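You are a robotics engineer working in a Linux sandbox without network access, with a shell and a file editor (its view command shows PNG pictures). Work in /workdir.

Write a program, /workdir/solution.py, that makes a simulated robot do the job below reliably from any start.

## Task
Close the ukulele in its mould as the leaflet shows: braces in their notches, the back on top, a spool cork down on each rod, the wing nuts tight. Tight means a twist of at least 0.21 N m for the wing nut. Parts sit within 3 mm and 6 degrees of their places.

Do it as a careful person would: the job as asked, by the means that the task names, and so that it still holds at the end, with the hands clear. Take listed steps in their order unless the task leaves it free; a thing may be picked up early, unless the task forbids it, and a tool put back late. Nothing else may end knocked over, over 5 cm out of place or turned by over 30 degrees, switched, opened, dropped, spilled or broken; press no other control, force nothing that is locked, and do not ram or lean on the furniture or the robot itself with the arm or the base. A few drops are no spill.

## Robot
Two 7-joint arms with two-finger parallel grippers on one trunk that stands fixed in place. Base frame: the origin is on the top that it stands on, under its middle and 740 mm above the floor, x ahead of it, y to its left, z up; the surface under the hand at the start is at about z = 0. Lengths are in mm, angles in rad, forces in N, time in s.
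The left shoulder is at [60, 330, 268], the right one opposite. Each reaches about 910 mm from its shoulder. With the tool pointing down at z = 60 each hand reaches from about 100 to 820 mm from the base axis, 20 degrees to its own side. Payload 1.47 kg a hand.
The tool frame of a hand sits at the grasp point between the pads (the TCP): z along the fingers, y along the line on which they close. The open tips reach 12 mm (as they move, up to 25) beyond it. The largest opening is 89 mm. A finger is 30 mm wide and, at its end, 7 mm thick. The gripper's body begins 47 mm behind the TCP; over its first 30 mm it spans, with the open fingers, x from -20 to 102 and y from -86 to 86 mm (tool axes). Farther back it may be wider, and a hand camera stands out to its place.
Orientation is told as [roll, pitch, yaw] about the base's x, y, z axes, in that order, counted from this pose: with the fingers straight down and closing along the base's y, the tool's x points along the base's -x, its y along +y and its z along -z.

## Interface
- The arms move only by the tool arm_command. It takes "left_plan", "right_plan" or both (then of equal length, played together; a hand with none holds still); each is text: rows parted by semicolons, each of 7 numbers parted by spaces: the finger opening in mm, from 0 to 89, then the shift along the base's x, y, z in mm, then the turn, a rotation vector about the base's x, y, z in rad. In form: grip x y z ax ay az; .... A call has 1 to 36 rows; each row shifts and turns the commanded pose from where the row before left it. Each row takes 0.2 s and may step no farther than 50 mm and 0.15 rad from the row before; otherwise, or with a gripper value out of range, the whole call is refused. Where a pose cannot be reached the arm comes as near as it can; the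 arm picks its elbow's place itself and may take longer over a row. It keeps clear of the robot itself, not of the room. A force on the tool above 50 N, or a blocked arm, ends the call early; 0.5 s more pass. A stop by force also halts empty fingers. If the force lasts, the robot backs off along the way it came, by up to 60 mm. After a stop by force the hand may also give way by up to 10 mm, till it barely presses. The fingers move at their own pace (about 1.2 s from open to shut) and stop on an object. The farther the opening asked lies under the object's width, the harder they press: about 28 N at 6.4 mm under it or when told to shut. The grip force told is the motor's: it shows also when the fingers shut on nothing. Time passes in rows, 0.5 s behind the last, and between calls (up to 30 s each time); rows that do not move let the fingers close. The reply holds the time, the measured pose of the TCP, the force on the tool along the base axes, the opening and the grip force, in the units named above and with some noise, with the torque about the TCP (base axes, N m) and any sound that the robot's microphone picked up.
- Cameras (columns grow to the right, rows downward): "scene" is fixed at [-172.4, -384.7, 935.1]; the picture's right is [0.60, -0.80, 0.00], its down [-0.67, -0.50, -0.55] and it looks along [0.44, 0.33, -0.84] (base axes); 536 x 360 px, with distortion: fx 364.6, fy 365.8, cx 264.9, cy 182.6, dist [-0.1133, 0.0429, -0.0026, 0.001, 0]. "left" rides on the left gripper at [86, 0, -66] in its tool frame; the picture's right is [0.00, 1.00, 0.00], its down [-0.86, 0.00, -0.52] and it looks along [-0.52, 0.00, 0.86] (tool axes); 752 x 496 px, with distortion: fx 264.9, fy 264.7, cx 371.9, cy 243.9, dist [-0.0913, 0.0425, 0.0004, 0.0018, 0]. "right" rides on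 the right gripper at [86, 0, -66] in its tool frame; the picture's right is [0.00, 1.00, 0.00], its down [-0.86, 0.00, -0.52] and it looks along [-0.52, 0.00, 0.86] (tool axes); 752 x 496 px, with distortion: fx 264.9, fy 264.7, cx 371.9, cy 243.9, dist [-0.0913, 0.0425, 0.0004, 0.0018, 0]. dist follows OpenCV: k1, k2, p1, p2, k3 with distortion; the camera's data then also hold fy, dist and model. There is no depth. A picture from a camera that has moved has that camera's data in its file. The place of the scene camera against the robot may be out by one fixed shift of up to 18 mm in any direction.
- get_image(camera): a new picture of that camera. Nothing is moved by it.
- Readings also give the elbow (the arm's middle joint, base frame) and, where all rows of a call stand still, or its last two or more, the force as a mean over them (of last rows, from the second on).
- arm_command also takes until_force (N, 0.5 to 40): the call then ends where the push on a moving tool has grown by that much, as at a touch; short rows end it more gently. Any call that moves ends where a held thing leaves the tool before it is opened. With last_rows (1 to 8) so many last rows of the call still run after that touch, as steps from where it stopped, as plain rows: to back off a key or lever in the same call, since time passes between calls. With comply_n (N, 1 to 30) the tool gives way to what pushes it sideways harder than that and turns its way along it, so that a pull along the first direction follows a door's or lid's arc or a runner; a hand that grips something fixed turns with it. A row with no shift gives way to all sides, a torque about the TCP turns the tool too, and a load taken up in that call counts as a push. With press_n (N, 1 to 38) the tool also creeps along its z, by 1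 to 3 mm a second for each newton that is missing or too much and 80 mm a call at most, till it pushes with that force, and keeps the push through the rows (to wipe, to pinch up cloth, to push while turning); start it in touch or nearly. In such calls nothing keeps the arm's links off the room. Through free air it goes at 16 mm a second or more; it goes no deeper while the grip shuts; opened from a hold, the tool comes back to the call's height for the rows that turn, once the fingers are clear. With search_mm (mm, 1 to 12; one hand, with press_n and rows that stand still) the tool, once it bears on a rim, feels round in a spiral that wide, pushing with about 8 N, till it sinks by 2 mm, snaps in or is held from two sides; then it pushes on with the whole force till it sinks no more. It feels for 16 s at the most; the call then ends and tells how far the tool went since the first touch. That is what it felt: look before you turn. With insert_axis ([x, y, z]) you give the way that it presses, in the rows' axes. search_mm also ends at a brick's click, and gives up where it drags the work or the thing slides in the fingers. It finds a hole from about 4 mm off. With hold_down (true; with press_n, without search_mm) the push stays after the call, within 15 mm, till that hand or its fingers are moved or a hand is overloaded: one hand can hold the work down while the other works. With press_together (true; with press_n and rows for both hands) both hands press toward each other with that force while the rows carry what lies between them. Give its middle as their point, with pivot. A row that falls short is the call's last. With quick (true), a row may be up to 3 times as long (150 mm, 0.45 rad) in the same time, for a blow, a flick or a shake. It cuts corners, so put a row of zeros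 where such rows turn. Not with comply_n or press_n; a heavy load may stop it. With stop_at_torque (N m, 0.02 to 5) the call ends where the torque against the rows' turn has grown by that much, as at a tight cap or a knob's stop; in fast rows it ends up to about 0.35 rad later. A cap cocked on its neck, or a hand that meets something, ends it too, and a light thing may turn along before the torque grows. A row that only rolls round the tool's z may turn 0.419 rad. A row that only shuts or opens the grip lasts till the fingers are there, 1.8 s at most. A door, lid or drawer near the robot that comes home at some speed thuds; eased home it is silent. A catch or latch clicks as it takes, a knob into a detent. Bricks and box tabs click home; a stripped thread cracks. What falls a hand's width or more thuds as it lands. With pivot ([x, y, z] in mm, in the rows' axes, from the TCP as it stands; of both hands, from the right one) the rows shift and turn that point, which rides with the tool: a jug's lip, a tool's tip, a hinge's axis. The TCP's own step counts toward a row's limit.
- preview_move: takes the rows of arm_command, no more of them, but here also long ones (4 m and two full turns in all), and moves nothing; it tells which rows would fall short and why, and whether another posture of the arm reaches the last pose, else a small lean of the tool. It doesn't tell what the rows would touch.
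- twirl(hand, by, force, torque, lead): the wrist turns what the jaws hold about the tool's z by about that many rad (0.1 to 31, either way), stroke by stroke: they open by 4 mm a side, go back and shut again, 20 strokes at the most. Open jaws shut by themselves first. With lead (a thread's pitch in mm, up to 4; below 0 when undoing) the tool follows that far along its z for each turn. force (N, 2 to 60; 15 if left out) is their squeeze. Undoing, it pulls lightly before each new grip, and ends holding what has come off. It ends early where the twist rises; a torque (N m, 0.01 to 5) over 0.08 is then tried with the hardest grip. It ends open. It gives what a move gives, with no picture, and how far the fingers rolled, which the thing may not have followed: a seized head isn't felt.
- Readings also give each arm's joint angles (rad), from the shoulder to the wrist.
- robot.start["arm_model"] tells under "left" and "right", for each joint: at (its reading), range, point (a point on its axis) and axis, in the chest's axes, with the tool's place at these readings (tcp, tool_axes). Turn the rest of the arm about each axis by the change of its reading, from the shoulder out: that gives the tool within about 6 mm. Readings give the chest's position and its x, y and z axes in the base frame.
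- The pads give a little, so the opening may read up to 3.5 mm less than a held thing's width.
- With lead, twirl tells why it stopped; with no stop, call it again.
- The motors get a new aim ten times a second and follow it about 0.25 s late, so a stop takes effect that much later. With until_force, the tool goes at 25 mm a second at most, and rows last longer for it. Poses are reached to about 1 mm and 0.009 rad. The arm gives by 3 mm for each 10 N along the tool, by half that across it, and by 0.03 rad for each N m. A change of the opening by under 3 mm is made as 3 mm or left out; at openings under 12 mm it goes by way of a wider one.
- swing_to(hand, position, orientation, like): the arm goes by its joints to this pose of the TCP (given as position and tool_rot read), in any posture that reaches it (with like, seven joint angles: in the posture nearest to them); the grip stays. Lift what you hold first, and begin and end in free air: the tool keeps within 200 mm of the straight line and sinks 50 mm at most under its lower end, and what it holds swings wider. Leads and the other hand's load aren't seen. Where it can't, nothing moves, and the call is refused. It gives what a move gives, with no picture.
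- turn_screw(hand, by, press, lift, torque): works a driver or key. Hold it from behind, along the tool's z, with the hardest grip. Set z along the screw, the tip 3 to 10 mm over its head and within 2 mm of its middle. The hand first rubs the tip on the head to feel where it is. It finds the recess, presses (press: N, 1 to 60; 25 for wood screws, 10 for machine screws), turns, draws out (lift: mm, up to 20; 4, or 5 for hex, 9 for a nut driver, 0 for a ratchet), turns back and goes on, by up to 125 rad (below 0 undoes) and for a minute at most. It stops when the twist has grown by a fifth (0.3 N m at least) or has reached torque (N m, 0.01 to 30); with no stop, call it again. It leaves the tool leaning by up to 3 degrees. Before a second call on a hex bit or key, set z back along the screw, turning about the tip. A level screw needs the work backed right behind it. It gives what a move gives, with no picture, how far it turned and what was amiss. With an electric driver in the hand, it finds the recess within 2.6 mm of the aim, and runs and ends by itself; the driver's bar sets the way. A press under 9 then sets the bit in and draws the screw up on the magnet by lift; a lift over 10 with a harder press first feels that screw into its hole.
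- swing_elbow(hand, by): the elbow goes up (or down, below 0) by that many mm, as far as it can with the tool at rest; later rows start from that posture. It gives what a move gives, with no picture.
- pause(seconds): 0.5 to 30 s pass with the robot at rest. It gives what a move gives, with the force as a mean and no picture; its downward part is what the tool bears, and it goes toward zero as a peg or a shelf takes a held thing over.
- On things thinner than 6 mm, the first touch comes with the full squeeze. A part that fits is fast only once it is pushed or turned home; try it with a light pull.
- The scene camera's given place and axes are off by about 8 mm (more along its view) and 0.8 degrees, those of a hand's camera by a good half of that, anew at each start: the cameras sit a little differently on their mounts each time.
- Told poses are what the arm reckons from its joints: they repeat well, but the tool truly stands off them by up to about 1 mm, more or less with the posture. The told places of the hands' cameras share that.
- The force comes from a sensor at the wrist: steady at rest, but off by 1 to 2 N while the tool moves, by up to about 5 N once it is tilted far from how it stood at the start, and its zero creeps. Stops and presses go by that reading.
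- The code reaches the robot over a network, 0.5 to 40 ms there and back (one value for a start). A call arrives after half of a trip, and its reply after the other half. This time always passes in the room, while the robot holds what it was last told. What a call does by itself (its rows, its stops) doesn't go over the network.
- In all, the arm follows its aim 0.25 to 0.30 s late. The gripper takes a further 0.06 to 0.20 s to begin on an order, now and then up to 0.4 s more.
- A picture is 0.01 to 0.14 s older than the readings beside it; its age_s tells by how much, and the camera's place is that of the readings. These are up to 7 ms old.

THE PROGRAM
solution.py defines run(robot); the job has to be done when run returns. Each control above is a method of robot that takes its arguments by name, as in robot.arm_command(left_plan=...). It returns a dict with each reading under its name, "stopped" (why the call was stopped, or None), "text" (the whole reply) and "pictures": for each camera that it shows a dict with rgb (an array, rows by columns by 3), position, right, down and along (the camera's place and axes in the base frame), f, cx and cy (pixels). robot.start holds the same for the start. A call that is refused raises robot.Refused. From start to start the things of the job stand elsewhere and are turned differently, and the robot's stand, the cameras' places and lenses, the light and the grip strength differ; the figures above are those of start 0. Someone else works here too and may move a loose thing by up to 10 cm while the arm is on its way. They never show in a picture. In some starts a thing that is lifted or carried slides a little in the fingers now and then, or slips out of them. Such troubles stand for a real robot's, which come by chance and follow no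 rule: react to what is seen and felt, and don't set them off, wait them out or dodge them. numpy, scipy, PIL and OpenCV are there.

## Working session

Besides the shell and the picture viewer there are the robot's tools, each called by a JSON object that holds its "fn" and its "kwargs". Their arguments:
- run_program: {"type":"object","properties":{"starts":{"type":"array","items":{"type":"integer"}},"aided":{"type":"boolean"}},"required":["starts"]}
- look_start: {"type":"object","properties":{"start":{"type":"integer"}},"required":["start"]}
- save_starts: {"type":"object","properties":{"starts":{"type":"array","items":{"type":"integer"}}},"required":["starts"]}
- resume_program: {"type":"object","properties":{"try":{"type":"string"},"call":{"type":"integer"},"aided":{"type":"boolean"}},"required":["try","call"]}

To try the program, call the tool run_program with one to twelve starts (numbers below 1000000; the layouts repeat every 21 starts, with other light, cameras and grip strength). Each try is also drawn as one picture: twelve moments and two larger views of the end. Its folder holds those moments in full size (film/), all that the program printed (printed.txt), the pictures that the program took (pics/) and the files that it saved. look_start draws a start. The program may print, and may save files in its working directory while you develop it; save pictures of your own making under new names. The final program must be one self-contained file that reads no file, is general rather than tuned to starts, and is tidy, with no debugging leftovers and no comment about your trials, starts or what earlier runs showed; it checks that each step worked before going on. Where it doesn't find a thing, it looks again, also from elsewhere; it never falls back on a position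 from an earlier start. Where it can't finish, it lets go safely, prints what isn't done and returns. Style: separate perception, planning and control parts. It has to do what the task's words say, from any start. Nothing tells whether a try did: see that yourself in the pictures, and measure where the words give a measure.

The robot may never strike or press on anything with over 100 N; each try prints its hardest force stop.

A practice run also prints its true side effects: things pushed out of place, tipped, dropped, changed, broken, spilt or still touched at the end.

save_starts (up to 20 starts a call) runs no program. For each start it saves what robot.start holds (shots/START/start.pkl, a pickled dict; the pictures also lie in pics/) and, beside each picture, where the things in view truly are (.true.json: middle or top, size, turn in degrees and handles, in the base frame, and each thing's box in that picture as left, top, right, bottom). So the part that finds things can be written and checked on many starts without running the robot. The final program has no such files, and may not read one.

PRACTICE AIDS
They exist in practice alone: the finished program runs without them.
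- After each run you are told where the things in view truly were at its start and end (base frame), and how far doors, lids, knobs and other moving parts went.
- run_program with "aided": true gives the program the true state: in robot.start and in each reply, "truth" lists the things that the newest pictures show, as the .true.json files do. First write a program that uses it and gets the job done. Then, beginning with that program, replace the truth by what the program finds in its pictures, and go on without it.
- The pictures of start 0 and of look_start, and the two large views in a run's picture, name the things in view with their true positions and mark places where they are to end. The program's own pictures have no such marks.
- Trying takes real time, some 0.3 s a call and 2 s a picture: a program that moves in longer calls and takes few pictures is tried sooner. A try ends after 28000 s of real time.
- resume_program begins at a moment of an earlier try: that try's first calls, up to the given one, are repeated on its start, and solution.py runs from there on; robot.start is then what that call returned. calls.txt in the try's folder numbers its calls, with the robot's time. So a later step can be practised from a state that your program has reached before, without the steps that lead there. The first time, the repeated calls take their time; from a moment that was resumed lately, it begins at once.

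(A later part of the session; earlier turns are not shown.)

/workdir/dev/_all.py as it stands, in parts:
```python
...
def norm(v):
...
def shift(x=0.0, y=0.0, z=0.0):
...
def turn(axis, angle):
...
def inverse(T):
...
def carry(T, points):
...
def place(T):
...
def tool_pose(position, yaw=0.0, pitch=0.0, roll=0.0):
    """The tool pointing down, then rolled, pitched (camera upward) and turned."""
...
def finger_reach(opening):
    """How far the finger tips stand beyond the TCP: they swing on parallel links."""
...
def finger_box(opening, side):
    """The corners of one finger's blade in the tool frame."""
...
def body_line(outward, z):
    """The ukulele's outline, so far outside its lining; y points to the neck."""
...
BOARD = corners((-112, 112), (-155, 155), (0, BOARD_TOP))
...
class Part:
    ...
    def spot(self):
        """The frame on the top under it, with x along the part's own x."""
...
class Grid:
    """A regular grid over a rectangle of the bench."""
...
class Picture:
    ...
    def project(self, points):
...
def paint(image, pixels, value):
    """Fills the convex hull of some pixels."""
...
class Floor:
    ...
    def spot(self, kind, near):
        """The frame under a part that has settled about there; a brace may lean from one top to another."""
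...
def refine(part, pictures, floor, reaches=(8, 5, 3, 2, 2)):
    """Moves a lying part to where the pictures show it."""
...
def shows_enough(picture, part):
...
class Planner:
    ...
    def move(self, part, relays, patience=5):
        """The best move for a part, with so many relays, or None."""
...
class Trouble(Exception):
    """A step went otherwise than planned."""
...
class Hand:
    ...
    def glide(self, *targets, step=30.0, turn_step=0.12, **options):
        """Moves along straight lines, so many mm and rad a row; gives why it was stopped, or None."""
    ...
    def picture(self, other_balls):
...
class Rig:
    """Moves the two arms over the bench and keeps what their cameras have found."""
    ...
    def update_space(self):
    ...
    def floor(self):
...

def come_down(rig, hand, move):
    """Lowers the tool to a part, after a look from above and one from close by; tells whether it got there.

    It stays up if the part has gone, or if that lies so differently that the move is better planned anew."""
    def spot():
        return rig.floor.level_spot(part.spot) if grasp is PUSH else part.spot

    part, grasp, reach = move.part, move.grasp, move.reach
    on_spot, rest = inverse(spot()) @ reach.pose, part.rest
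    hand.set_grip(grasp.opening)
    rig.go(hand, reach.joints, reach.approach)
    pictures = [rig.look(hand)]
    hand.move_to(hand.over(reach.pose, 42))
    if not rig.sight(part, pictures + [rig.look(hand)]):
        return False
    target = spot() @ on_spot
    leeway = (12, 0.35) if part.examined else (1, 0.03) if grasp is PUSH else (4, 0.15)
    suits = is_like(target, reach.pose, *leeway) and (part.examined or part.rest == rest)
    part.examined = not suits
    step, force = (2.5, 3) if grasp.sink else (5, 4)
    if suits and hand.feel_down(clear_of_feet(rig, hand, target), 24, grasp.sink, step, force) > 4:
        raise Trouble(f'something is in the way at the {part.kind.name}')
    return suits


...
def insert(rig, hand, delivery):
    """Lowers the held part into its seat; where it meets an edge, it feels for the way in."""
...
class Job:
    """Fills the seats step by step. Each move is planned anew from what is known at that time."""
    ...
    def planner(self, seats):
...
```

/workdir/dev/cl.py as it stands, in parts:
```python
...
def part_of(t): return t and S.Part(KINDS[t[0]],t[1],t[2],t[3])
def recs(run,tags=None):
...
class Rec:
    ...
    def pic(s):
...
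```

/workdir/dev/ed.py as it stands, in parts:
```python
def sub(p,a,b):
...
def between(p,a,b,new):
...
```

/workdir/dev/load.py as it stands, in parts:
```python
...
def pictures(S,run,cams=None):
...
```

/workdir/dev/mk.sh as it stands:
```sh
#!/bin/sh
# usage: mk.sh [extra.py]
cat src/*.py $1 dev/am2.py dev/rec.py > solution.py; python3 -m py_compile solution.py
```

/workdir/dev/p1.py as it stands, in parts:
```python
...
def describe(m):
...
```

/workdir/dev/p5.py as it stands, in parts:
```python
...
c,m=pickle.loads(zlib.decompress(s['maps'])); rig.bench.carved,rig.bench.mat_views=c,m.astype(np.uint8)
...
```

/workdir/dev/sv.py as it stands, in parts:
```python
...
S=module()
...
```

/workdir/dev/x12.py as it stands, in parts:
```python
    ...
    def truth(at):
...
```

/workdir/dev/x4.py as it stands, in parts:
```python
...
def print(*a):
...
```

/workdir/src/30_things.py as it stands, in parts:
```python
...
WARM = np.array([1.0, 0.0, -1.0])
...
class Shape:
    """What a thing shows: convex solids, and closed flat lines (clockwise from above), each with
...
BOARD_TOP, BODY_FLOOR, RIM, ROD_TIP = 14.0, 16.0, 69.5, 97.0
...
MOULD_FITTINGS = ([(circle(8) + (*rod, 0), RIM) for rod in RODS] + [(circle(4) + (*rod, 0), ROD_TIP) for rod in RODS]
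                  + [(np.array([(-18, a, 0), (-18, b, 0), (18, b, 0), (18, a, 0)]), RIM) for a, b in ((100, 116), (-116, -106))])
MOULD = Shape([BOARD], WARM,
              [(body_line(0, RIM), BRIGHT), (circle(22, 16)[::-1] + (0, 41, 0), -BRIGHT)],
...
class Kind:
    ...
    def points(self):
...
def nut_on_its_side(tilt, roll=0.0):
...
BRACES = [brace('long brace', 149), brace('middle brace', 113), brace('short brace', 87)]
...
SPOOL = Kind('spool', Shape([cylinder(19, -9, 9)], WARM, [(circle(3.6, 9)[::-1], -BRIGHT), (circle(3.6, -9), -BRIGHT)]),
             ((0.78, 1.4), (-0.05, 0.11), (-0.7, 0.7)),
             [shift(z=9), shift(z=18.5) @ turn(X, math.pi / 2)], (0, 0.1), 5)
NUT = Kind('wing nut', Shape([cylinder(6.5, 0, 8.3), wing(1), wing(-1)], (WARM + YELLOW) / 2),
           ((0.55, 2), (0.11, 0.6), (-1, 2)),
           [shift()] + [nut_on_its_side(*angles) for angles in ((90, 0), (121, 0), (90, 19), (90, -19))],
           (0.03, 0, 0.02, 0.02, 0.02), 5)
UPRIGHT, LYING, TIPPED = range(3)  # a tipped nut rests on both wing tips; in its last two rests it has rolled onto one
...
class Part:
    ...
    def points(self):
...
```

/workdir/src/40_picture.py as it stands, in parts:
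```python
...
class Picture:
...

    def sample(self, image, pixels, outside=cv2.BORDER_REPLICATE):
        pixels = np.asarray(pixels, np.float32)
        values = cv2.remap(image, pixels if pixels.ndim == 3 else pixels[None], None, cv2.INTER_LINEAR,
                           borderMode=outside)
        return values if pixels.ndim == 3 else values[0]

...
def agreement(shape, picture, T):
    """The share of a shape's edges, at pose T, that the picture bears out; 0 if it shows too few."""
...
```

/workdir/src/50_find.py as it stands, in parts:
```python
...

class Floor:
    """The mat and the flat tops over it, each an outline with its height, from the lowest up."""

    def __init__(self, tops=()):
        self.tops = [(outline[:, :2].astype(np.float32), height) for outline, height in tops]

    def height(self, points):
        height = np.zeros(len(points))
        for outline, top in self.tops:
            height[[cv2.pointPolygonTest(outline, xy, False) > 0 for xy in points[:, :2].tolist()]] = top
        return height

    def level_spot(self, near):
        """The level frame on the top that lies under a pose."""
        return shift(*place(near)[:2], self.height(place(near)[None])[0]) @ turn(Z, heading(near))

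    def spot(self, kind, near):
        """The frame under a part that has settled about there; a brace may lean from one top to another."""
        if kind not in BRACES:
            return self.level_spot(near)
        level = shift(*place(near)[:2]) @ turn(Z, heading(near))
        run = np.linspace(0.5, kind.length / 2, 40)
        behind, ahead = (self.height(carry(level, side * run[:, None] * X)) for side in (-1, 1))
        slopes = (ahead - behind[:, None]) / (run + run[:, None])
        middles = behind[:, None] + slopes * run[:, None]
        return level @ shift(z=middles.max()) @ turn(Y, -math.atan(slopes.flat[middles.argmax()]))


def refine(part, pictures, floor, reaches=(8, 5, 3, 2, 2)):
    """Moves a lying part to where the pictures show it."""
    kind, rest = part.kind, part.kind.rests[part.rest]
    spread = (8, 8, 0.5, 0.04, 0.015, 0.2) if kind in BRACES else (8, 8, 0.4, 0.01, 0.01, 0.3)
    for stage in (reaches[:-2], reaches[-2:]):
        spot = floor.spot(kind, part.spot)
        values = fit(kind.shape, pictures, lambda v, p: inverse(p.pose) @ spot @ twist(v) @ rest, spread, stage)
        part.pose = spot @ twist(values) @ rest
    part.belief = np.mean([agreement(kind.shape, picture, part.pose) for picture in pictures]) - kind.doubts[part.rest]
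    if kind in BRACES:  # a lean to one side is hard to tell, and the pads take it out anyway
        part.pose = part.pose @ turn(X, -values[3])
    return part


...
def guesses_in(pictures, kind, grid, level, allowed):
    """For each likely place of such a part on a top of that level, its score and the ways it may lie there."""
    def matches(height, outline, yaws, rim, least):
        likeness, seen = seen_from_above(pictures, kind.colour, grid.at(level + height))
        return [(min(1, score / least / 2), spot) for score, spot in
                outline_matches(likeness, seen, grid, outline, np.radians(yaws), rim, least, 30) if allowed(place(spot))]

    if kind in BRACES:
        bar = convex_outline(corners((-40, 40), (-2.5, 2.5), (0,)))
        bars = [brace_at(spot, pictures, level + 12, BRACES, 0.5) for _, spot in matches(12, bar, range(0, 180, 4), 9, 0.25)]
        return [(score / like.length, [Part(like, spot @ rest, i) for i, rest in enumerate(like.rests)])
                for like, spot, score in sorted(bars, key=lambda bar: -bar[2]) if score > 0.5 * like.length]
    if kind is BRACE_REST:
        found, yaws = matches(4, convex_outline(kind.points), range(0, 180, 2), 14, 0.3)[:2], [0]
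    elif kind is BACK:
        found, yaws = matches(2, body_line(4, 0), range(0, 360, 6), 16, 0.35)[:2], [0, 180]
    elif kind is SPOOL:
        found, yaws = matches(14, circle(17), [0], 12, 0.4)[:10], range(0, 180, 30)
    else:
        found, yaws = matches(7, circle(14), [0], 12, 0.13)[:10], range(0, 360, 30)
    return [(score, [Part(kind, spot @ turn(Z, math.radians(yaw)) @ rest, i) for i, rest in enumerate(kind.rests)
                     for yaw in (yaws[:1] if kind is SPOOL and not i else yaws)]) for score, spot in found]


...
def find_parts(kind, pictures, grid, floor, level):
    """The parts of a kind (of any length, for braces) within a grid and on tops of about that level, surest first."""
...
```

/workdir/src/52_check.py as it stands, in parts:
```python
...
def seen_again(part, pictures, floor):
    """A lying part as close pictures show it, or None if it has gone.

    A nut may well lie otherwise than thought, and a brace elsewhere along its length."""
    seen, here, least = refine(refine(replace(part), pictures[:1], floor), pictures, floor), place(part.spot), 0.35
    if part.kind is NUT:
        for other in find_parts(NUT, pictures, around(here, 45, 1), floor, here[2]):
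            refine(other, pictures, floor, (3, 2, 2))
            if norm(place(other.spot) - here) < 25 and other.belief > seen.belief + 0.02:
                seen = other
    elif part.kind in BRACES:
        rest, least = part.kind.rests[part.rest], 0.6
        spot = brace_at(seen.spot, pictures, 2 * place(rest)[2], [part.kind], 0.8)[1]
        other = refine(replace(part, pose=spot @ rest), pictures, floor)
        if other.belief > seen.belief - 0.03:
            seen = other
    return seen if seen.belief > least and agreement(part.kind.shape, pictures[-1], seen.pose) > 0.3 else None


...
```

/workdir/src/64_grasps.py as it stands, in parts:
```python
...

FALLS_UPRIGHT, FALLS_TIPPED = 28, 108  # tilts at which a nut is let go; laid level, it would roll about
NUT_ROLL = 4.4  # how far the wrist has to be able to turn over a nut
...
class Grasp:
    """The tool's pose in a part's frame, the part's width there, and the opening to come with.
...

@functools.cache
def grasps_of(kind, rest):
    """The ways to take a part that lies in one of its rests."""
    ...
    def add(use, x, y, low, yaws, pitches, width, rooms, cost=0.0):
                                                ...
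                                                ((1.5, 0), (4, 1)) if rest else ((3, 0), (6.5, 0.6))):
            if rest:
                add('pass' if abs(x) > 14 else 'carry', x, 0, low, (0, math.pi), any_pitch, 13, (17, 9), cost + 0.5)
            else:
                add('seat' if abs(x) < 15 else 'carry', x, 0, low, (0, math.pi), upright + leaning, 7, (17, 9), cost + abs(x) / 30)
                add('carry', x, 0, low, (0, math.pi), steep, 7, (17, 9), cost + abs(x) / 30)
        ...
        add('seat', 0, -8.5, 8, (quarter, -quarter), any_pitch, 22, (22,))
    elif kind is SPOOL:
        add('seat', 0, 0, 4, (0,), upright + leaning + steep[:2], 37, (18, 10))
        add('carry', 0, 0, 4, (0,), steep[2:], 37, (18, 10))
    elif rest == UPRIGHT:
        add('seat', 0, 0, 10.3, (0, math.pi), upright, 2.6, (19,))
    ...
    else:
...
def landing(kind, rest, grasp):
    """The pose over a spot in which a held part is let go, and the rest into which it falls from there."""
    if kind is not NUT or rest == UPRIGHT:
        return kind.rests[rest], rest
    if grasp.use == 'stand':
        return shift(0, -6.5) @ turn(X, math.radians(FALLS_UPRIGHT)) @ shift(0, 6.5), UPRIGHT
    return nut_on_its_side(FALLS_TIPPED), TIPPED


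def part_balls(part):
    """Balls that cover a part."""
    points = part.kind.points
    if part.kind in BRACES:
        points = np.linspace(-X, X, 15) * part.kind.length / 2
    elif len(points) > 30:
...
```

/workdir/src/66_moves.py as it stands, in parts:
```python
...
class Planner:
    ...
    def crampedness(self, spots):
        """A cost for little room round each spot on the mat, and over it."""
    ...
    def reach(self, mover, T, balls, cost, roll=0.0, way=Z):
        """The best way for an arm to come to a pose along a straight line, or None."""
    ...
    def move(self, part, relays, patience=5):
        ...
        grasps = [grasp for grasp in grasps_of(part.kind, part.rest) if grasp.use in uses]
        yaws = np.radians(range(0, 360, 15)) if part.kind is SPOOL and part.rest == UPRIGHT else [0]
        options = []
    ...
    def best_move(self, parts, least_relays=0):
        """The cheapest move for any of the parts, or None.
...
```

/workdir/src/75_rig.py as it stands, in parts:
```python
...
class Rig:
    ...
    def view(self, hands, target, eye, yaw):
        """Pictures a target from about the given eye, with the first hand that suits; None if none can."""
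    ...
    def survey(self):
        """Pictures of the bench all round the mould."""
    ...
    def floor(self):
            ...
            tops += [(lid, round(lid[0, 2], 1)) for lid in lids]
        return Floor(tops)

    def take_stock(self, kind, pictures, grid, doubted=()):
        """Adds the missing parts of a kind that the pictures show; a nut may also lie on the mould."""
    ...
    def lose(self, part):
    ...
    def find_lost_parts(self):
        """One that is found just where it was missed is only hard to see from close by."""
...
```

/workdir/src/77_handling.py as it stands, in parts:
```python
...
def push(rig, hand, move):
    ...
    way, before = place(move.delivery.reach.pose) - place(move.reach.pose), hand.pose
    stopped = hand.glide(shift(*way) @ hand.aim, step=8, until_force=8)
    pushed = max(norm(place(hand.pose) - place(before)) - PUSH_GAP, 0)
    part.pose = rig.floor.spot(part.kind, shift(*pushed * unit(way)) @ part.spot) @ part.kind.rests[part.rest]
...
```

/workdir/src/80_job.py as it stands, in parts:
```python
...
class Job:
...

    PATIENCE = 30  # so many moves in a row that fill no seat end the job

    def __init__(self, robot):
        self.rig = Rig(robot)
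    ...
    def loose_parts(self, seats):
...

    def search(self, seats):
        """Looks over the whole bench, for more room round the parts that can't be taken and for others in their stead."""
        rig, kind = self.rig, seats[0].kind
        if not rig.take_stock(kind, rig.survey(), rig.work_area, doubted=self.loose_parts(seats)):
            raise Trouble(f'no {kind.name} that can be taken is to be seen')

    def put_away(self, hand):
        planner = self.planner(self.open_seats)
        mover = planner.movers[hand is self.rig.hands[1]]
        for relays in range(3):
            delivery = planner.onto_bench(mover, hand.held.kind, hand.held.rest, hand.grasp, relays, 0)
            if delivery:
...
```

```bash
cd /workdir; export OMP_NUM_THREADS=1 OPENBLAS_NUM_THREADS=1; cat > dev/q3.py <<'E'
import sys; sys.path.insert(0,'dev')
from cl import *
import copy
def floor_of(snap):
    class R: pass
    r=R(); r.parts=[part_of(p) for p in snap['parts']]; r.mould=snap['mould']; return S.Rig.floor.fget(r)
def behind(p,mould,h):
    q=copy.copy(p); q.clear=p.clear.copy(); line=S.body_line(3,0)
    sol=[(S.BOARD[::2],14),(line[line[:,1]>15],S.RIM),(line[line[:,1]<25],S.RIM)]+S.MOULD_FITTINGS
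    for o,top in sol:
        if top>h: S.paint(q.clear,p.project(S.carry(mould,np.vstack([o+h*S.Z,o+top*S.Z]))),0)
    return q
for run in sys.argv[1:]:
    R=recs(run,['come_down','view']); R=[r for r in R if r.snap]
    C=[r for r in R if r.tag=='come_down' and r.part.kind in S.BRACES and r.part.kind.name[0]=='l']
    for a,b in zip(C[::2],C[1::2]):
        fl=floor_of(a.snap); P=[a.pic(),b.pic()]; s=''
        for nm,Q in (('plain',P),('hid',[behind(p,a.snap['mould'],13) for p in P])):
            Q=[p for p in Q if S.shows_enough(p,a.part)]
            if not Q: s+=' '+nm+' noview'; continue
            for i in (0,1):
                g=S.replace(a.part,pose=a.part.spot@a.part.kind.rests[i],rest=i); g=S.refine(S.refine(g,Q[:1],fl),Q,fl); s+=' %s%d %.2f %s'%(nm,i,g.belief,S.place(g.pose).round(0).astype(int))
        print(run,round(a.t),a.move['what'][-22:],'b%.2f'%a.part.belief,s)
E
timeout 550 python3 dev/q3.py 028_start85 030_start127 031_start148 034_start169 034_start190 034_start186 034_start165 031_start144
```

```text
028_start85 215 241  24] r c10.8 slide b0.73  plain0 0.33 [239  23   6] plain1 0.23 [240  23   4] hid0 0.76 [242  24   7] hid1 0.52 [241  24   4]
028_start85 233 240  24] r c10.8 slide b0.79  plain0 0.30 [238  24   6] plain1 0.27 [240  23   4] hid0 0.77 [241  24   6] hid1 0.65 [241  25   4]
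028_start85 255 241  48] l c11.4 slide b0.79  plain0 0.31 [237  42   6] plain1 0.18 [236  43   6] hid0 0.79 [239  42   7] hid1 0.50 [238  42   4]
028_start85 272 238  42] l c12.6 slide b0.78  plain0 0.61 [237  43   6] plain1 0.27 [238  43   3] hid0 0.82 [239  43   7] hid1 0.57 [239  43   4]
028_start85 294 239  42] l c11.5 slide b0.74  plain0 0.27 [237  42   6] plain1 0.19 [237  42   4] hid0 0.79 [238  43   6] hid1 0.56 [239  42   4]
028_start85 316  [239 242] r c2.7 seat b0.74  plain0 0.73 [237 236   6] plain1 0.46 [235 237   3] hid0 0.73 [237 236   6] hid1 0.42 [235 237   3]
028_start85 321  [237 236] r c2.7 seat b0.73  plain0 0.74 [237 236   6] plain1 0.52 [235 236   4] hid0 0.74 [237 236   6] hid1 0.52 [235 236   4]
030_start127 297 241  24] r c10.6 slide b0.82  plain0 0.27 [238  25   6] plain1 0.26 [237  24   6] hid0 0.84 [241  25   7] hid1 0.59 [241  25   4]
030_start127 315 240  24] r c10.7 slide b0.77  plain0 0.32 [238  24   6] plain1 0.25 [237  24   6] hid0 0.84 [241  24   7] hid1 0.61 [241  25   4]
030_start127 334  [241 223] r c1.8 seat b0.77  plain0 0.95 [242 218   6] plain1 0.13 [242 220   3] hid0 0.91 [242 218   6] hid1 0.54 [245 218   3]
030_start127 339  [242 218] r c1.8 seat b0.95  plain0 0.81 [242 218   6] plain1 0.14 [242 218   3] hid0 0.81 [242 218   6] hid1 0.30 [240 218   4]
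031_start148 240 240  24] r c12.7 slide b0.76  plain0 0.30 [238  23   6] plain1 0.32 [236  23   7] hid0 0.81 [240  24   7] hid1 0.64 [240  24   4]
031_start148 264 239  23] r c12.1 slide b0.73  plain0 0.30 [238  24   6] plain1 0.23 [237  24   6] hid0 0.84 [240  24   7] hid1 0.61 [240  24   4]
031_start148 285  [241 223] r c1.8 seat b0.73  plain0 0.91 [242 217   6] plain1 0.29 [240 219   4] hid0 0.77 [241 217   6] hid1 0.36 [243 212   4]
031_start148 290  [242 217] r c1.7 seat b0.91  plain0 0.80 [241 217   6] plain1 0.39 [239 217   4] hid0 0.79 [241 217   6] hid1 0.57 [244 217   3]
034_start169 227 [240  24] r c14.7 push b0.78  plain0 0.30 [237  25   7] plain1 0.30 [236  23   6] hid0 0.83 [240  25   6] hid1 0.66 [240  25   4]
034_start190 219 [240  24] r c14.7 push b0.83  plain0 0.24 [237  25   6] plain1 0.30 [236  23   7] hid0 0.81 [240  25   6] hid1 0.67 [240  25   4]
034_start190 238 [240  24] r c14.7 push b0.83  plain0 0.27 [238  25   6] plain1 0.26 [237  24   7] hid0 0.82 [241  25   7] hid1 0.63 [240  25   4]
034_start190 261 [240  52] l c15.7 push b0.83  plain0 0.30 [235  51   6] plain1 0.24 [236  52   6] hid0 0.81 [240  51   7] hid1 0.58 [239  52   4]
034_start190 278 [239  51] l c15.6 push b0.77  plain0 0.21 [235  51   9] plain1 0.24 [237  52   4] hid0 0.82 [238  52   5] hid1 0.69 [239  52   4]
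034_start190 300  [239 246] r c2.5 seat b0.77  plain0 0.82 [240 245   6] plain1 0.40 [238 245   3] hid0 0.82 [240 245   6] hid1 0.41 [238 245   3]
034_start186 252 [236  61] r c10.3 push b0.90  plain0 0.94 [237  61   7] plain1 0.41 [239  56   3] hid0 0.94 [237  61   7] hid1 0.41 [239  56   3]
034_start186 273  [237 257] r c1.3 seat b0.94  plain0 0.79 [242 256   6] plain1 0.50 [244 251   3] hid0 0.79 [242 256   6] hid1 0.53 [244 251   3]
034_start186 277  [242 256] r c1.3 seat b0.79  plain0 0.76 [242 256   6] plain1 0.36 [239 252   4] hid0 0.76 [242 256   6] hid1 0.36 [239 252   4]
034_start165 275 [236  61] r c10.4 push b0.91  plain0 0.96 [237  61   6] plain1 0.46 [239  58   3] hid0 0.96 [237  61   6] hid1 0.46 [239  58   3]
034_start165 296  [237 256] r c1.3 seat b0.96  plain0 0.84 [241 256   6] plain1 0.32 [239 252   4] hid0 0.84 [241 256   6] hid1 0.32 [239 252   4]
034_start165 301  [241 256] r c1.3 seat b0.84  plain0 0.81 [241 256   6] plain1 0.17 [241 252   4] hid0 0.81 [241 256   6] hid1 0.16 [241 252   4]
031_start144 245 [236  60] r c9.1 slide b0.90  plain0 0.96 [238  61   7] plain1 0.46 [240  56   3] hid0 0.96 [238  61   7] hid1 0.48 [240  56   3]
031_start144 254 [238  61] r c9.2 slide b0.95  plain0 0.88 [238  59   5] plain1 0.39 [240  55   4] hid0 0.88 [238  59   5] hid1 0.38 [240  55   3]
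031_start144 275  [238 259] r c1.6 seat b0.91  plain0 0.84 [242 253   6] plain1 0.41 [240 253   3] hid0 0.84 [242 253   6] hid1 0.39 [240 254   3]
031_start144 282  [242 253] r c1.3 seat b0.84  plain0 0.79 [242 253   6] plain1 0.36 [240 249   4] hid0 0.79 [242 253   6] hid1 0.36 [240 249   4]
```

```bash
cd /workdir; export OMP_NUM_THREADS=1 OPENBLAS_NUM_THREADS=1
python3 - <<'E'
import sys; sys.path.insert(0,'dev')
from ed import *
sub('src/30_things.py',"MOULD = Shape([BOARD], WARM,","""BOUTS = [line[keep] for line in [body_line(3, 0)] for keep in (line[:, 1] > 15, line[:, 1] < 25)]
MOULD_BLOCKS = [(BOARD[::2], BOARD_TOP)] + [(bout, RIM) for bout in BOUTS] + MOULD_FITTINGS
MOULD = Shape([BOARD], WARM,""")
sub('src/40_picture.py',"    def sample(self, image,",'''    def behind(self, blocks, level):
        """The same picture with what some blocks cover of that level counted as hidden. Each is an outline and a height."""
        covered = copy.copy(self)
        covered.clear = self.clear.copy()
        for outline, top in blocks:
            if top > level:
                paint(covered.clear, self.project(np.vstack([outline + level * Z, outline + top * Z])), 0)
        return covered

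    def sample(self, image,''')
between('src/50_find.py',"class Floor:","    def height(self",'''class Floor:
    """The mat and the flat tops over it, from the lowest up, and the blocks on it; each is an outline with its height."""

    def __init__(self, tops=(), blocks=()):
        self.tops = [(outline[:, :2].astype(np.float32), height) for outline, height in tops]
        self.blocks = blocks

    def views_of(self, part, pictures):
        """Pictures to judge a part by: a brace is long enough to be told by what the blocks leave in view."""
        level = part.points[:, 2].max()
        return [picture.behind(self.blocks, level) for picture in pictures] if part.kind in BRACES else pictures

''')
sub('src/50_find.py',"""    kind, rest = part.kind, part.kind.rests[part.rest]
    spread =""","""    kind, rest, pictures = part.kind, part.kind.rests[part.rest], floor.views_of(part, pictures)
    spread =""")
sub('src/52_check.py',"""    return seen if seen.belief > least and agreement(part.kind.shape, pictures[-1], seen.pose) > 0.3 else None""",
"""    newest = floor.views_of(seen, pictures)[-1]
    return seen if seen.belief > least and agreement(part.kind.shape, newest, seen.pose) > 0.3 else None""")
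sub('src/75_rig.py',"        return Floor(tops)","        return Floor(tops, [(carry(self.mould, outline), top) for outline, top in MOULD_BLOCKS])")
between('src/80_job.py',"    def search(self","    def put_away",'''    def search(self, seats):
        """Looks anew at the parts that can't be taken, then over the bench for more room and for others in their stead."""
        rig, kind = self.rig, seats[0].kind
        self.fruitless_moves += self.SEARCH_EFFORT
        for part in self.loose_parts(seats):
            rig.lose(part)
        rig.find_lost_parts()
        if not rig.take_stock(kind, rig.survey(), rig.work_area, doubted=self.loose_parts(seats)):
            raise Trouble(f'no other {kind.name} is to be seen')

''')
sub('src/80_job.py',"    PATIENCE = 30  # so many moves in a row that fill no seat end the job\n","    PATIENCE = 30  # so many moves in a row that fill no seat end the job\n    SEARCH_EFFORT = 4  # a search counts as so many more\n")
sub('src/77_handling.py',"""    stopped = hand.glide(shift(*way) @ hand.aim, step=8, until_force=8)
""","""    legs = 1 + int(norm(way) / 100)
    stopped = any(hand.glide(shift(*way / legs) @ hand.aim, step=3, until_force=6) for _ in range(legs))
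""")
E
sh dev/mk.sh dev/x4.py; cat dev/sv.py | head -20
cat > dev/q4.py <<'E'
"""initial brace detection with and without the blocks"""
import sys; sys.path.insert(0,'dev')
from cl import *
import re
def floor_of(snap):
    class R: pass
    r=R(); r.parts=[p for p in map(part_of,snap['parts']) if p.kind is S.BRACE_REST]; r.mould=snap['mould']; return S.Rig.floor.fget(r)
runs={}
for d in sorted(glob.glob('runs/0[23]*_start*')):
    if os.path.exists(d+'/log.pkl') and int(d[5:8]) in (19,28,29,30,31,34) and 150<len(glob.glob(d+'/pics/*'))<400: runs[int(d.split('start')[1])%21]=d[5:]
for lay in sorted(runs)[int(sys.argv[1])::2]:
    R=recs(runs[lay],None); snap=[r for r in R if r.snap][0].snap; V=[r for r in R if not r.snap]; P=[r.pic() for r in V]
    T={}
    for r in V:
        for t in (r.truth['things'] if isinstance(r.truth,dict) else r.truth or []):
            if t['name'].endswith('brace'): T[t['name']]=t
    fl=floor_of(snap); y=snap['mould'][1,3]; g=S.Grid((-60,y-520),(760,y+480),2); s=''
    for blocks in ((),fl.blocks):
        fl.blocks=blocks; s+=' |'
        for p in S.find_parts(S.BRACES[0],P,g,fl,0):
            t=T[p.kind.name]; s+=' %s%d b%.2f e%.0f'%(p.kind.name[0],p.rest,p.belief,S.norm(S.place(p.pose)[:2]-t['centre'][:2]))+('!' if (t['tilt']>45)!=p.rest else '')
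    print(lay,s,flush=True)
E
(timeout 500 python3 dev/q4.py 0 > v/pa.txt 2>&1 & timeout 500 python3 dev/q4.py 1 > v/pb.txt 2>&1; wait); sort -n v/pa.txt v/pb.txt
```

```text
"""survey replay: replay(run) -> rig with state, pictures"""
import sys,time; sys.path.insert(0,'dev')
from load import *
S=module()
KINDS={k.name:k for k in S.BRACES+[S.BACK,S.SPOOL,S.NUT,S.BRACE_REST]}
def runof(n): return sorted(g for g in glob.glob(f'/workdir/runs/*_start{n}') if os.path.exists(g+'/state.pkl'))[-1].split('/')[-1]
def alltruth(run):
    T={}
    for name,kw,r,t in pickle.load(open(f'/workdir/runs/{run}/log.pkl','rb')):
        for x in r.get('truth') or []:
            if not any(k[0]==x['name'] and np.linalg.norm(np.subtract(k[1],x['centre']))<3 for k in T): T[(x['name'],tuple(x['centre']))]=x
    return list(T.values())
def prep(run):
    st=pickle.load(open(f'/workdir/runs/{run}/state.pkl','rb'))
    cams={h:S.Camera(*v[:3],v[3] if abs(v[3][0,3])<50 else S.shift(*S.place(st['mould'])-S.place(v[3]))) for h,v in st['hands'].items()}; cams,P=pictures(S,run,cams)
    return st,P
def crops(P,xyz,k=4,r=70,sc=4,items=()):
    Q=sorted((p for p in P if p.shows(p.project(np.array([xyz],float)))[0]),key=lambda p:np.linalg.norm(S.place(p.pose)-xyz))[:k]; out=[]
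    for p in Q:
        u,v=(p.project(np.array([xyz],float))[0]*sc).astype(int); im=overlay(S,p,items,sc); im=cv2.copyMakeBorder(im,r*sc,r*sc,r*sc,r*sc,cv2.BORDER_CONSTANT); out.append(im[v:v+2*r*sc,u:u+2*r*sc])
0  | s0 b0.97 e1 m0 b0.95 e1 l0 b0.89 e1 | s0 b0.97 e1 m0 b0.95 e1 l0 b0.89 e1
1  | s0 b0.97 e1 m0 b0.96 e1 l0 b0.83 e0 | s0 b0.97 e1 m0 b0.96 e1 l0 b0.78 e0
2  | l0 b0.96 e2 s0 b0.87 e1 m0 b0.83 e1 | l0 b0.96 e2 s0 b0.87 e1 m0 b0.83 e1
3  | m0 b0.95 e1 l0 b0.95 e1 s0 b0.84 e1 l0 b0.52 e395 | m0 b0.95 e1 l0 b0.95 e1 s0 b0.84 e1 l0 b0.52 e395
4  | m0 b0.92 e0 s0 b0.91 e1 l0 b0.73 e0 | m0 b0.92 e0 s0 b0.91 e1 l0 b0.73 e0
5  | m0 b0.94 e1 l0 b0.91 e1 s0 b0.86 e1 l0 b0.52 e694 | m0 b0.94 e1 l0 b0.91 e1 s0 b0.86 e1 l0 b0.52 e694
6  | s0 b0.97 e0 m0 b0.96 e0 l0 b0.85 e0 | s0 b0.97 e0 m0 b0.96 e0 l0 b0.85 e0
7  | l0 b0.94 e1 s0 b0.94 e1 m0 b0.89 e1 | l0 b0.94 e1 s0 b0.94 e1 m0 b0.89 e1
8  | s0 b0.97 e0 l0 b0.92 e1 m0 b0.88 e1 | s0 b0.97 e0 l0 b0.92 e1 m0 b0.88 e1
9  | l0 b0.95 e2 s0 b0.92 e1 m0 b0.91 e0 | l0 b0.95 e2 s0 b0.92 e1 m0 b0.91 e0
10  | s0 b0.95 e0 m0 b0.94 e0 l0 b0.93 e1 | s0 b0.95 e0 m0 b0.94 e0 l0 b0.93 e1
11  | m0 b0.92 e1 s0 b0.91 e1 l0 b0.77 e1 | m0 b0.92 e1 s0 b0.91 e1 l0 b0.77 e1
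12  | m0 b0.96 e1 l0 b0.96 e0 s0 b0.94 e1 l0 b0.51 e383 | m0 b0.96 e1 l0 b0.96 e0 s0 b0.94 e1 l0 b0.51 e383
13  | m0 b0.94 e1 s0 b0.91 e2 l0 b0.84 e1 | m0 b0.94 e1 s0 b0.91 e2 l0 b0.84 e1
14  | m0 b0.93 e1 s1 b0.92 e1 l0 b0.90 e0 | m0 b0.93 e1 s1 b0.92 e1 l0 b0.90 e0
15  | s0 b0.95 e1 m0 b0.92 e1 l0 b0.88 e1 | s0 b0.95 e1 m0 b0.92 e1 l0 b0.88 e1
16  | m0 b0.97 e1 l0 b0.95 e1 s0 b0.81 e1 | m0 b0.97 e1 l0 b0.95 e1 s0 b0.81 e1
17  | m0 b0.95 e0 l0 b0.95 e1 s0 b0.94 e1 l0 b0.54 e486 | m0 b0.95 e0 l0 b0.95 e1 s0 b0.94 e1 l0 b0.54 e486
18  | m0 b0.97 e1 l0 b0.90 e1 s0 b0.89 e1 | m0 b0.97 e1 l0 b0.91 e1 s0 b0.89 e1
19  | l0 b0.97 e1 s0 b0.96 e1 m1 b0.92 e1 | l0 b0.97 e1 s0 b0.96 e1 m1 b0.92 e1
20  | l0 b0.97 e1 s0 b0.94 e1 m0 b0.87 e2 | l0 b0.97 e1 s0 b0.94 e1 m0 b0.87 e2
```

```bash
cd /workdir; export OMP_NUM_THREADS=1 OPENBLAS_NUM_THREADS=1
python3 - <<'E'
import sys; sys.path.insert(0,'dev')
from ed import *
sub('src/30_things.py',"[shift(z=9), shift(z=18.5) @ turn(X, math.pi / 2)], (0, 0.1), 5)","[shift(z=9), shift(z=18.5) @ turn(X, math.pi / 2), shift(z=9) @ turn(X, math.pi)], (0, 0.1, 0.05), 5)\nON_EDGE, CORK_UP = 1, 2")
sub('src/50_find.py',"for yaw in (yaws[:1] if kind is SPOOL and not i else yaws)])","for yaw in (yaws[:1] if kind is SPOOL and i != ON_EDGE else yaws)])")
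sub('src/66_moves.py',"if part.kind is SPOOL and part.rest == UPRIGHT else [0]","if part.kind is SPOOL and part.rest != ON_EDGE else [0]")
sub('src/64_grasps.py',"""    elif kind is SPOOL:
        add('seat', 0, 0, 4, (0,), upright + leaning + steep[:2], 37, (18, 10))
        add('carry', 0, 0, 4, (0,), steep[2:], 37, (18, 10))
""","""    elif kind is SPOOL and rest == UPRIGHT:
        add('seat', 0, 0, 4, (0,), upright + leaning + steep[:2], 37, (18, 10))
        add('carry', 0, 0, 4, (0,), steep[2:], 37, (18, 10))
    elif kind is SPOOL:
        found += rolling_grasps(rest)
        add('carry', 0, 0, 13, (0, math.pi), any_pitch * (rest == ON_EDGE), 18, (18, 10))
""")
sub('src/64_grasps.py',"""@functools.cache
def grasps_of(""",'''def rolling_grasps(rest):
    """The ways to take a spool by its rim so that the tool can turn it from its top onto its edge, or on onto its cork."""
    lying = SPOOL.rests[rest]
    use, beyond, pitches = ('stand', 5, (-0.2, -0.45, 0.55, 0.8, 1.05)) if rest == ON_EDGE else ('carry', 0.5, (-0.47,))
    return [Grasp(inverse(lying) @ tool_pose(place(lying), -math.copysign(math.pi / 2, pitch), pitch)
                  @ shift(z=beyond - finger_reach(37)), 37, opening, abs(pitch) + 0.3 * rank, use)
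            for pitch in pitches for rank, opening in enumerate((55, 47))]


@functools.cache
def grasps_of(''')
between('src/64_grasps.py',"    if kind is not NUT or rest == UPRIGHT:","def part_balls",'''    if grasp.use == 'stand':
        foot = 6.5 if kind is NUT else 19
        return shift(0, -foot) @ turn(X, math.radians(FALLS_UPRIGHT)) @ shift(0, foot) @ kind.rests[UPRIGHT], UPRIGHT
    if kind is NUT and rest != UPRIGHT:
        return nut_on_its_side(FALLS_TIPPED), TIPPED
    rest = ON_EDGE if kind is SPOOL and rest == CORK_UP else rest
    return kind.rests[rest], rest


''')
sub('src/64_grasps.py',"# tilts at which a nut is let go; laid level, it would roll about","# tilts at which a part is let go; a nut that is laid level would roll about")
open('dev/x13.py','w').write(open('dev/x4.py').read()+'''
_work=Job.work
def _work2(self):
    rig=self.rig; m=place(rig.mould); long=[p for p in rig.parts if p.kind is BRACES[0]][0]
    steps=[self.steps[0][:1]] if abs(place(long.pose)[0]-m[0]+120)<6 else []
    sp=sorted((p for p in rig.parts if p.kind is SPOOL),key=lambda p:-self.planner([]).crampedness(place(p.spot)[None]+(0,45,0))[0])
    self.keep=sp[-3:]
    for p in self.keep: p.pose=p.spot@SPOOL.rests[2]; p.rest=2
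    self.skip=sp[:-3]; self.steps=steps+[self.steps[2][:3]]; _work(self)
Job.work=_work2
_loose=Job.loose_parts
Job.loose_parts=lambda self,seats:[p for p in _loose(self,seats) if p not in self.skip]
Job.next_move=lambda self,seats:self.planner(seats).best_move(self.loose_parts(seats))
Job.PATIENCE=14
''')
E
sh dev/mk.sh dev/x4.py
cat > dev/q5.py <<'E'
import sys; sys.path.insert(0,'dev'); import io,contextlib
with contextlib.redirect_stdout(io.StringIO()): exec(open('dev/p5.py').read().rsplit('t=time.time()',1)[0])
seats=job.steps[2]
for rest in (2,1):
    for p in [p for p in rig.parts if p.kind is S.SPOOL]:
        p.pose=p.spot@S.SPOOL.rests[rest]; p.rest=rest; rig.update_space(); t=time.time(); m=job.planner(seats).best_move([p]); print(rest,m and describe(m),round(time.time()-t))
        if m and m.grasp is not S.PUSH:
            for T in (m.reach.pose,m.delivery.reach.pose): print('     low %.1f'%S.carry(T,np.vstack([S.finger_box(37,1),S.finger_box(37,-1)]))[:,2].min(),T[:3,2].round(2),end='')
            print()
E
timeout 500 python3 dev/q5.py 034_start160 0 | cut -c1-170
```

```text
2 spool [ 349. -198.] r2 L cost 14.0 (1.6,7.1) pitch -27 op 55 hov 90/90 q5 0.2/-1.7 -> RELAY [ 277. -160.] 1
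     low 1.8 [-0.43  0.15 -0.89]     low 4.9 [ 0.89 -0.   -0.45]
2 spool [ 450. -158.] r2 L cost 14.1 (1.7,7.1) pitch -27 op 55 hov 90/90 q5 -0.4/-1.7 -> RELAY [ 277. -160.] 1
     low 1.9 [ 0.24  0.38 -0.89]     low 4.9 [ 0.89 -0.   -0.45]
2 spool [ 264. -219.] r2 R cost 14.2 (1.8,4.4) pitch -27 op 55 hov 90/90 q5 -0.5/-2.0 -> RELAY [ 557. -300.] 1
     low 1.9 [ 0.28 -0.36 -0.89]     low 4.9 [ 0.77 -0.45 -0.45]
2 spool [ 173. -250.] r2 R cost 13.7 (1.4,4.4) pitch -27 op 55 hov 90/90 q5 -0.1/-2.0 -> RELAY [ 557. -300.] 1
     low 2.0 [-0.25 -0.38 -0.89]     low 4.9 [ 0.77 -0.45 -0.45]
2 spool [114. -80.] r2 L cost 13.6 (1.1,7.1) pitch -27 op 55 hov 90/90 q5 -0.2/-1.7 -> RELAY [ 277. -160.] 1
     low 2.5 [ 0.01  0.45 -0.89]     low 4.9 [ 0.89 -0.   -0.45]
1 spool [ 349. -198.] r1 R cost 8.2 (3.4,2.5) pitch 32 op 55 hov 90/90 q5 0.6/-0.8 -> up [ 557. -300.] 0
     low 6.4 [-0.1   0.51 -0.85]     low 4.9 [ 0.25 -0.44 -0.86]
1 spool [ 450. -158.] r1 R cost 6.3 (1.5,2.5) pitch -11 op 55 hov 90/90 q5 0.3/-1.8 -> up [ 557. -300.] 1
     low 10.7 [ 0.01  0.2  -0.98]     low 2.1 [ 0.67 -0.39 -0.64]
1 spool [ 264. -219.] r1 R cost 12.2 (2.9,1.8) pitch 0 op 36 hov 90/90 q5 -0.3/0.0 -> RELAY [ 557. -300.] 1
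     low 13.9 [ 0.  0. -1.]     low 13.8 [ 0.  0. -1.]
1 spool [ 173. -250.] r1 L cost 12.2 (2.0,2.3) pitch -9 op 36 hov 90/90 q5 0.2/-0.2 -> RELAY [547. 340.] 1
     low 14.1 [-0.15 -0.03 -0.99]     low 13.8 [ 0.07  0.13 -0.99]
1 spool [114. -80.] r1 L cost 7.9 (2.6,3.7) pitch -26 op 55 hov 90/90 q5 -0.2/-0.0 -> up [ 557. -300.] 0
     low 8.2 [ 0.01  0.43 -0.9 ]     low 4.0 [ 0.3  -0.51 -0.81]
```

```bash
cd /workdir; sh dev/mk.sh dev/x13.py
```

```text
(no output)
```

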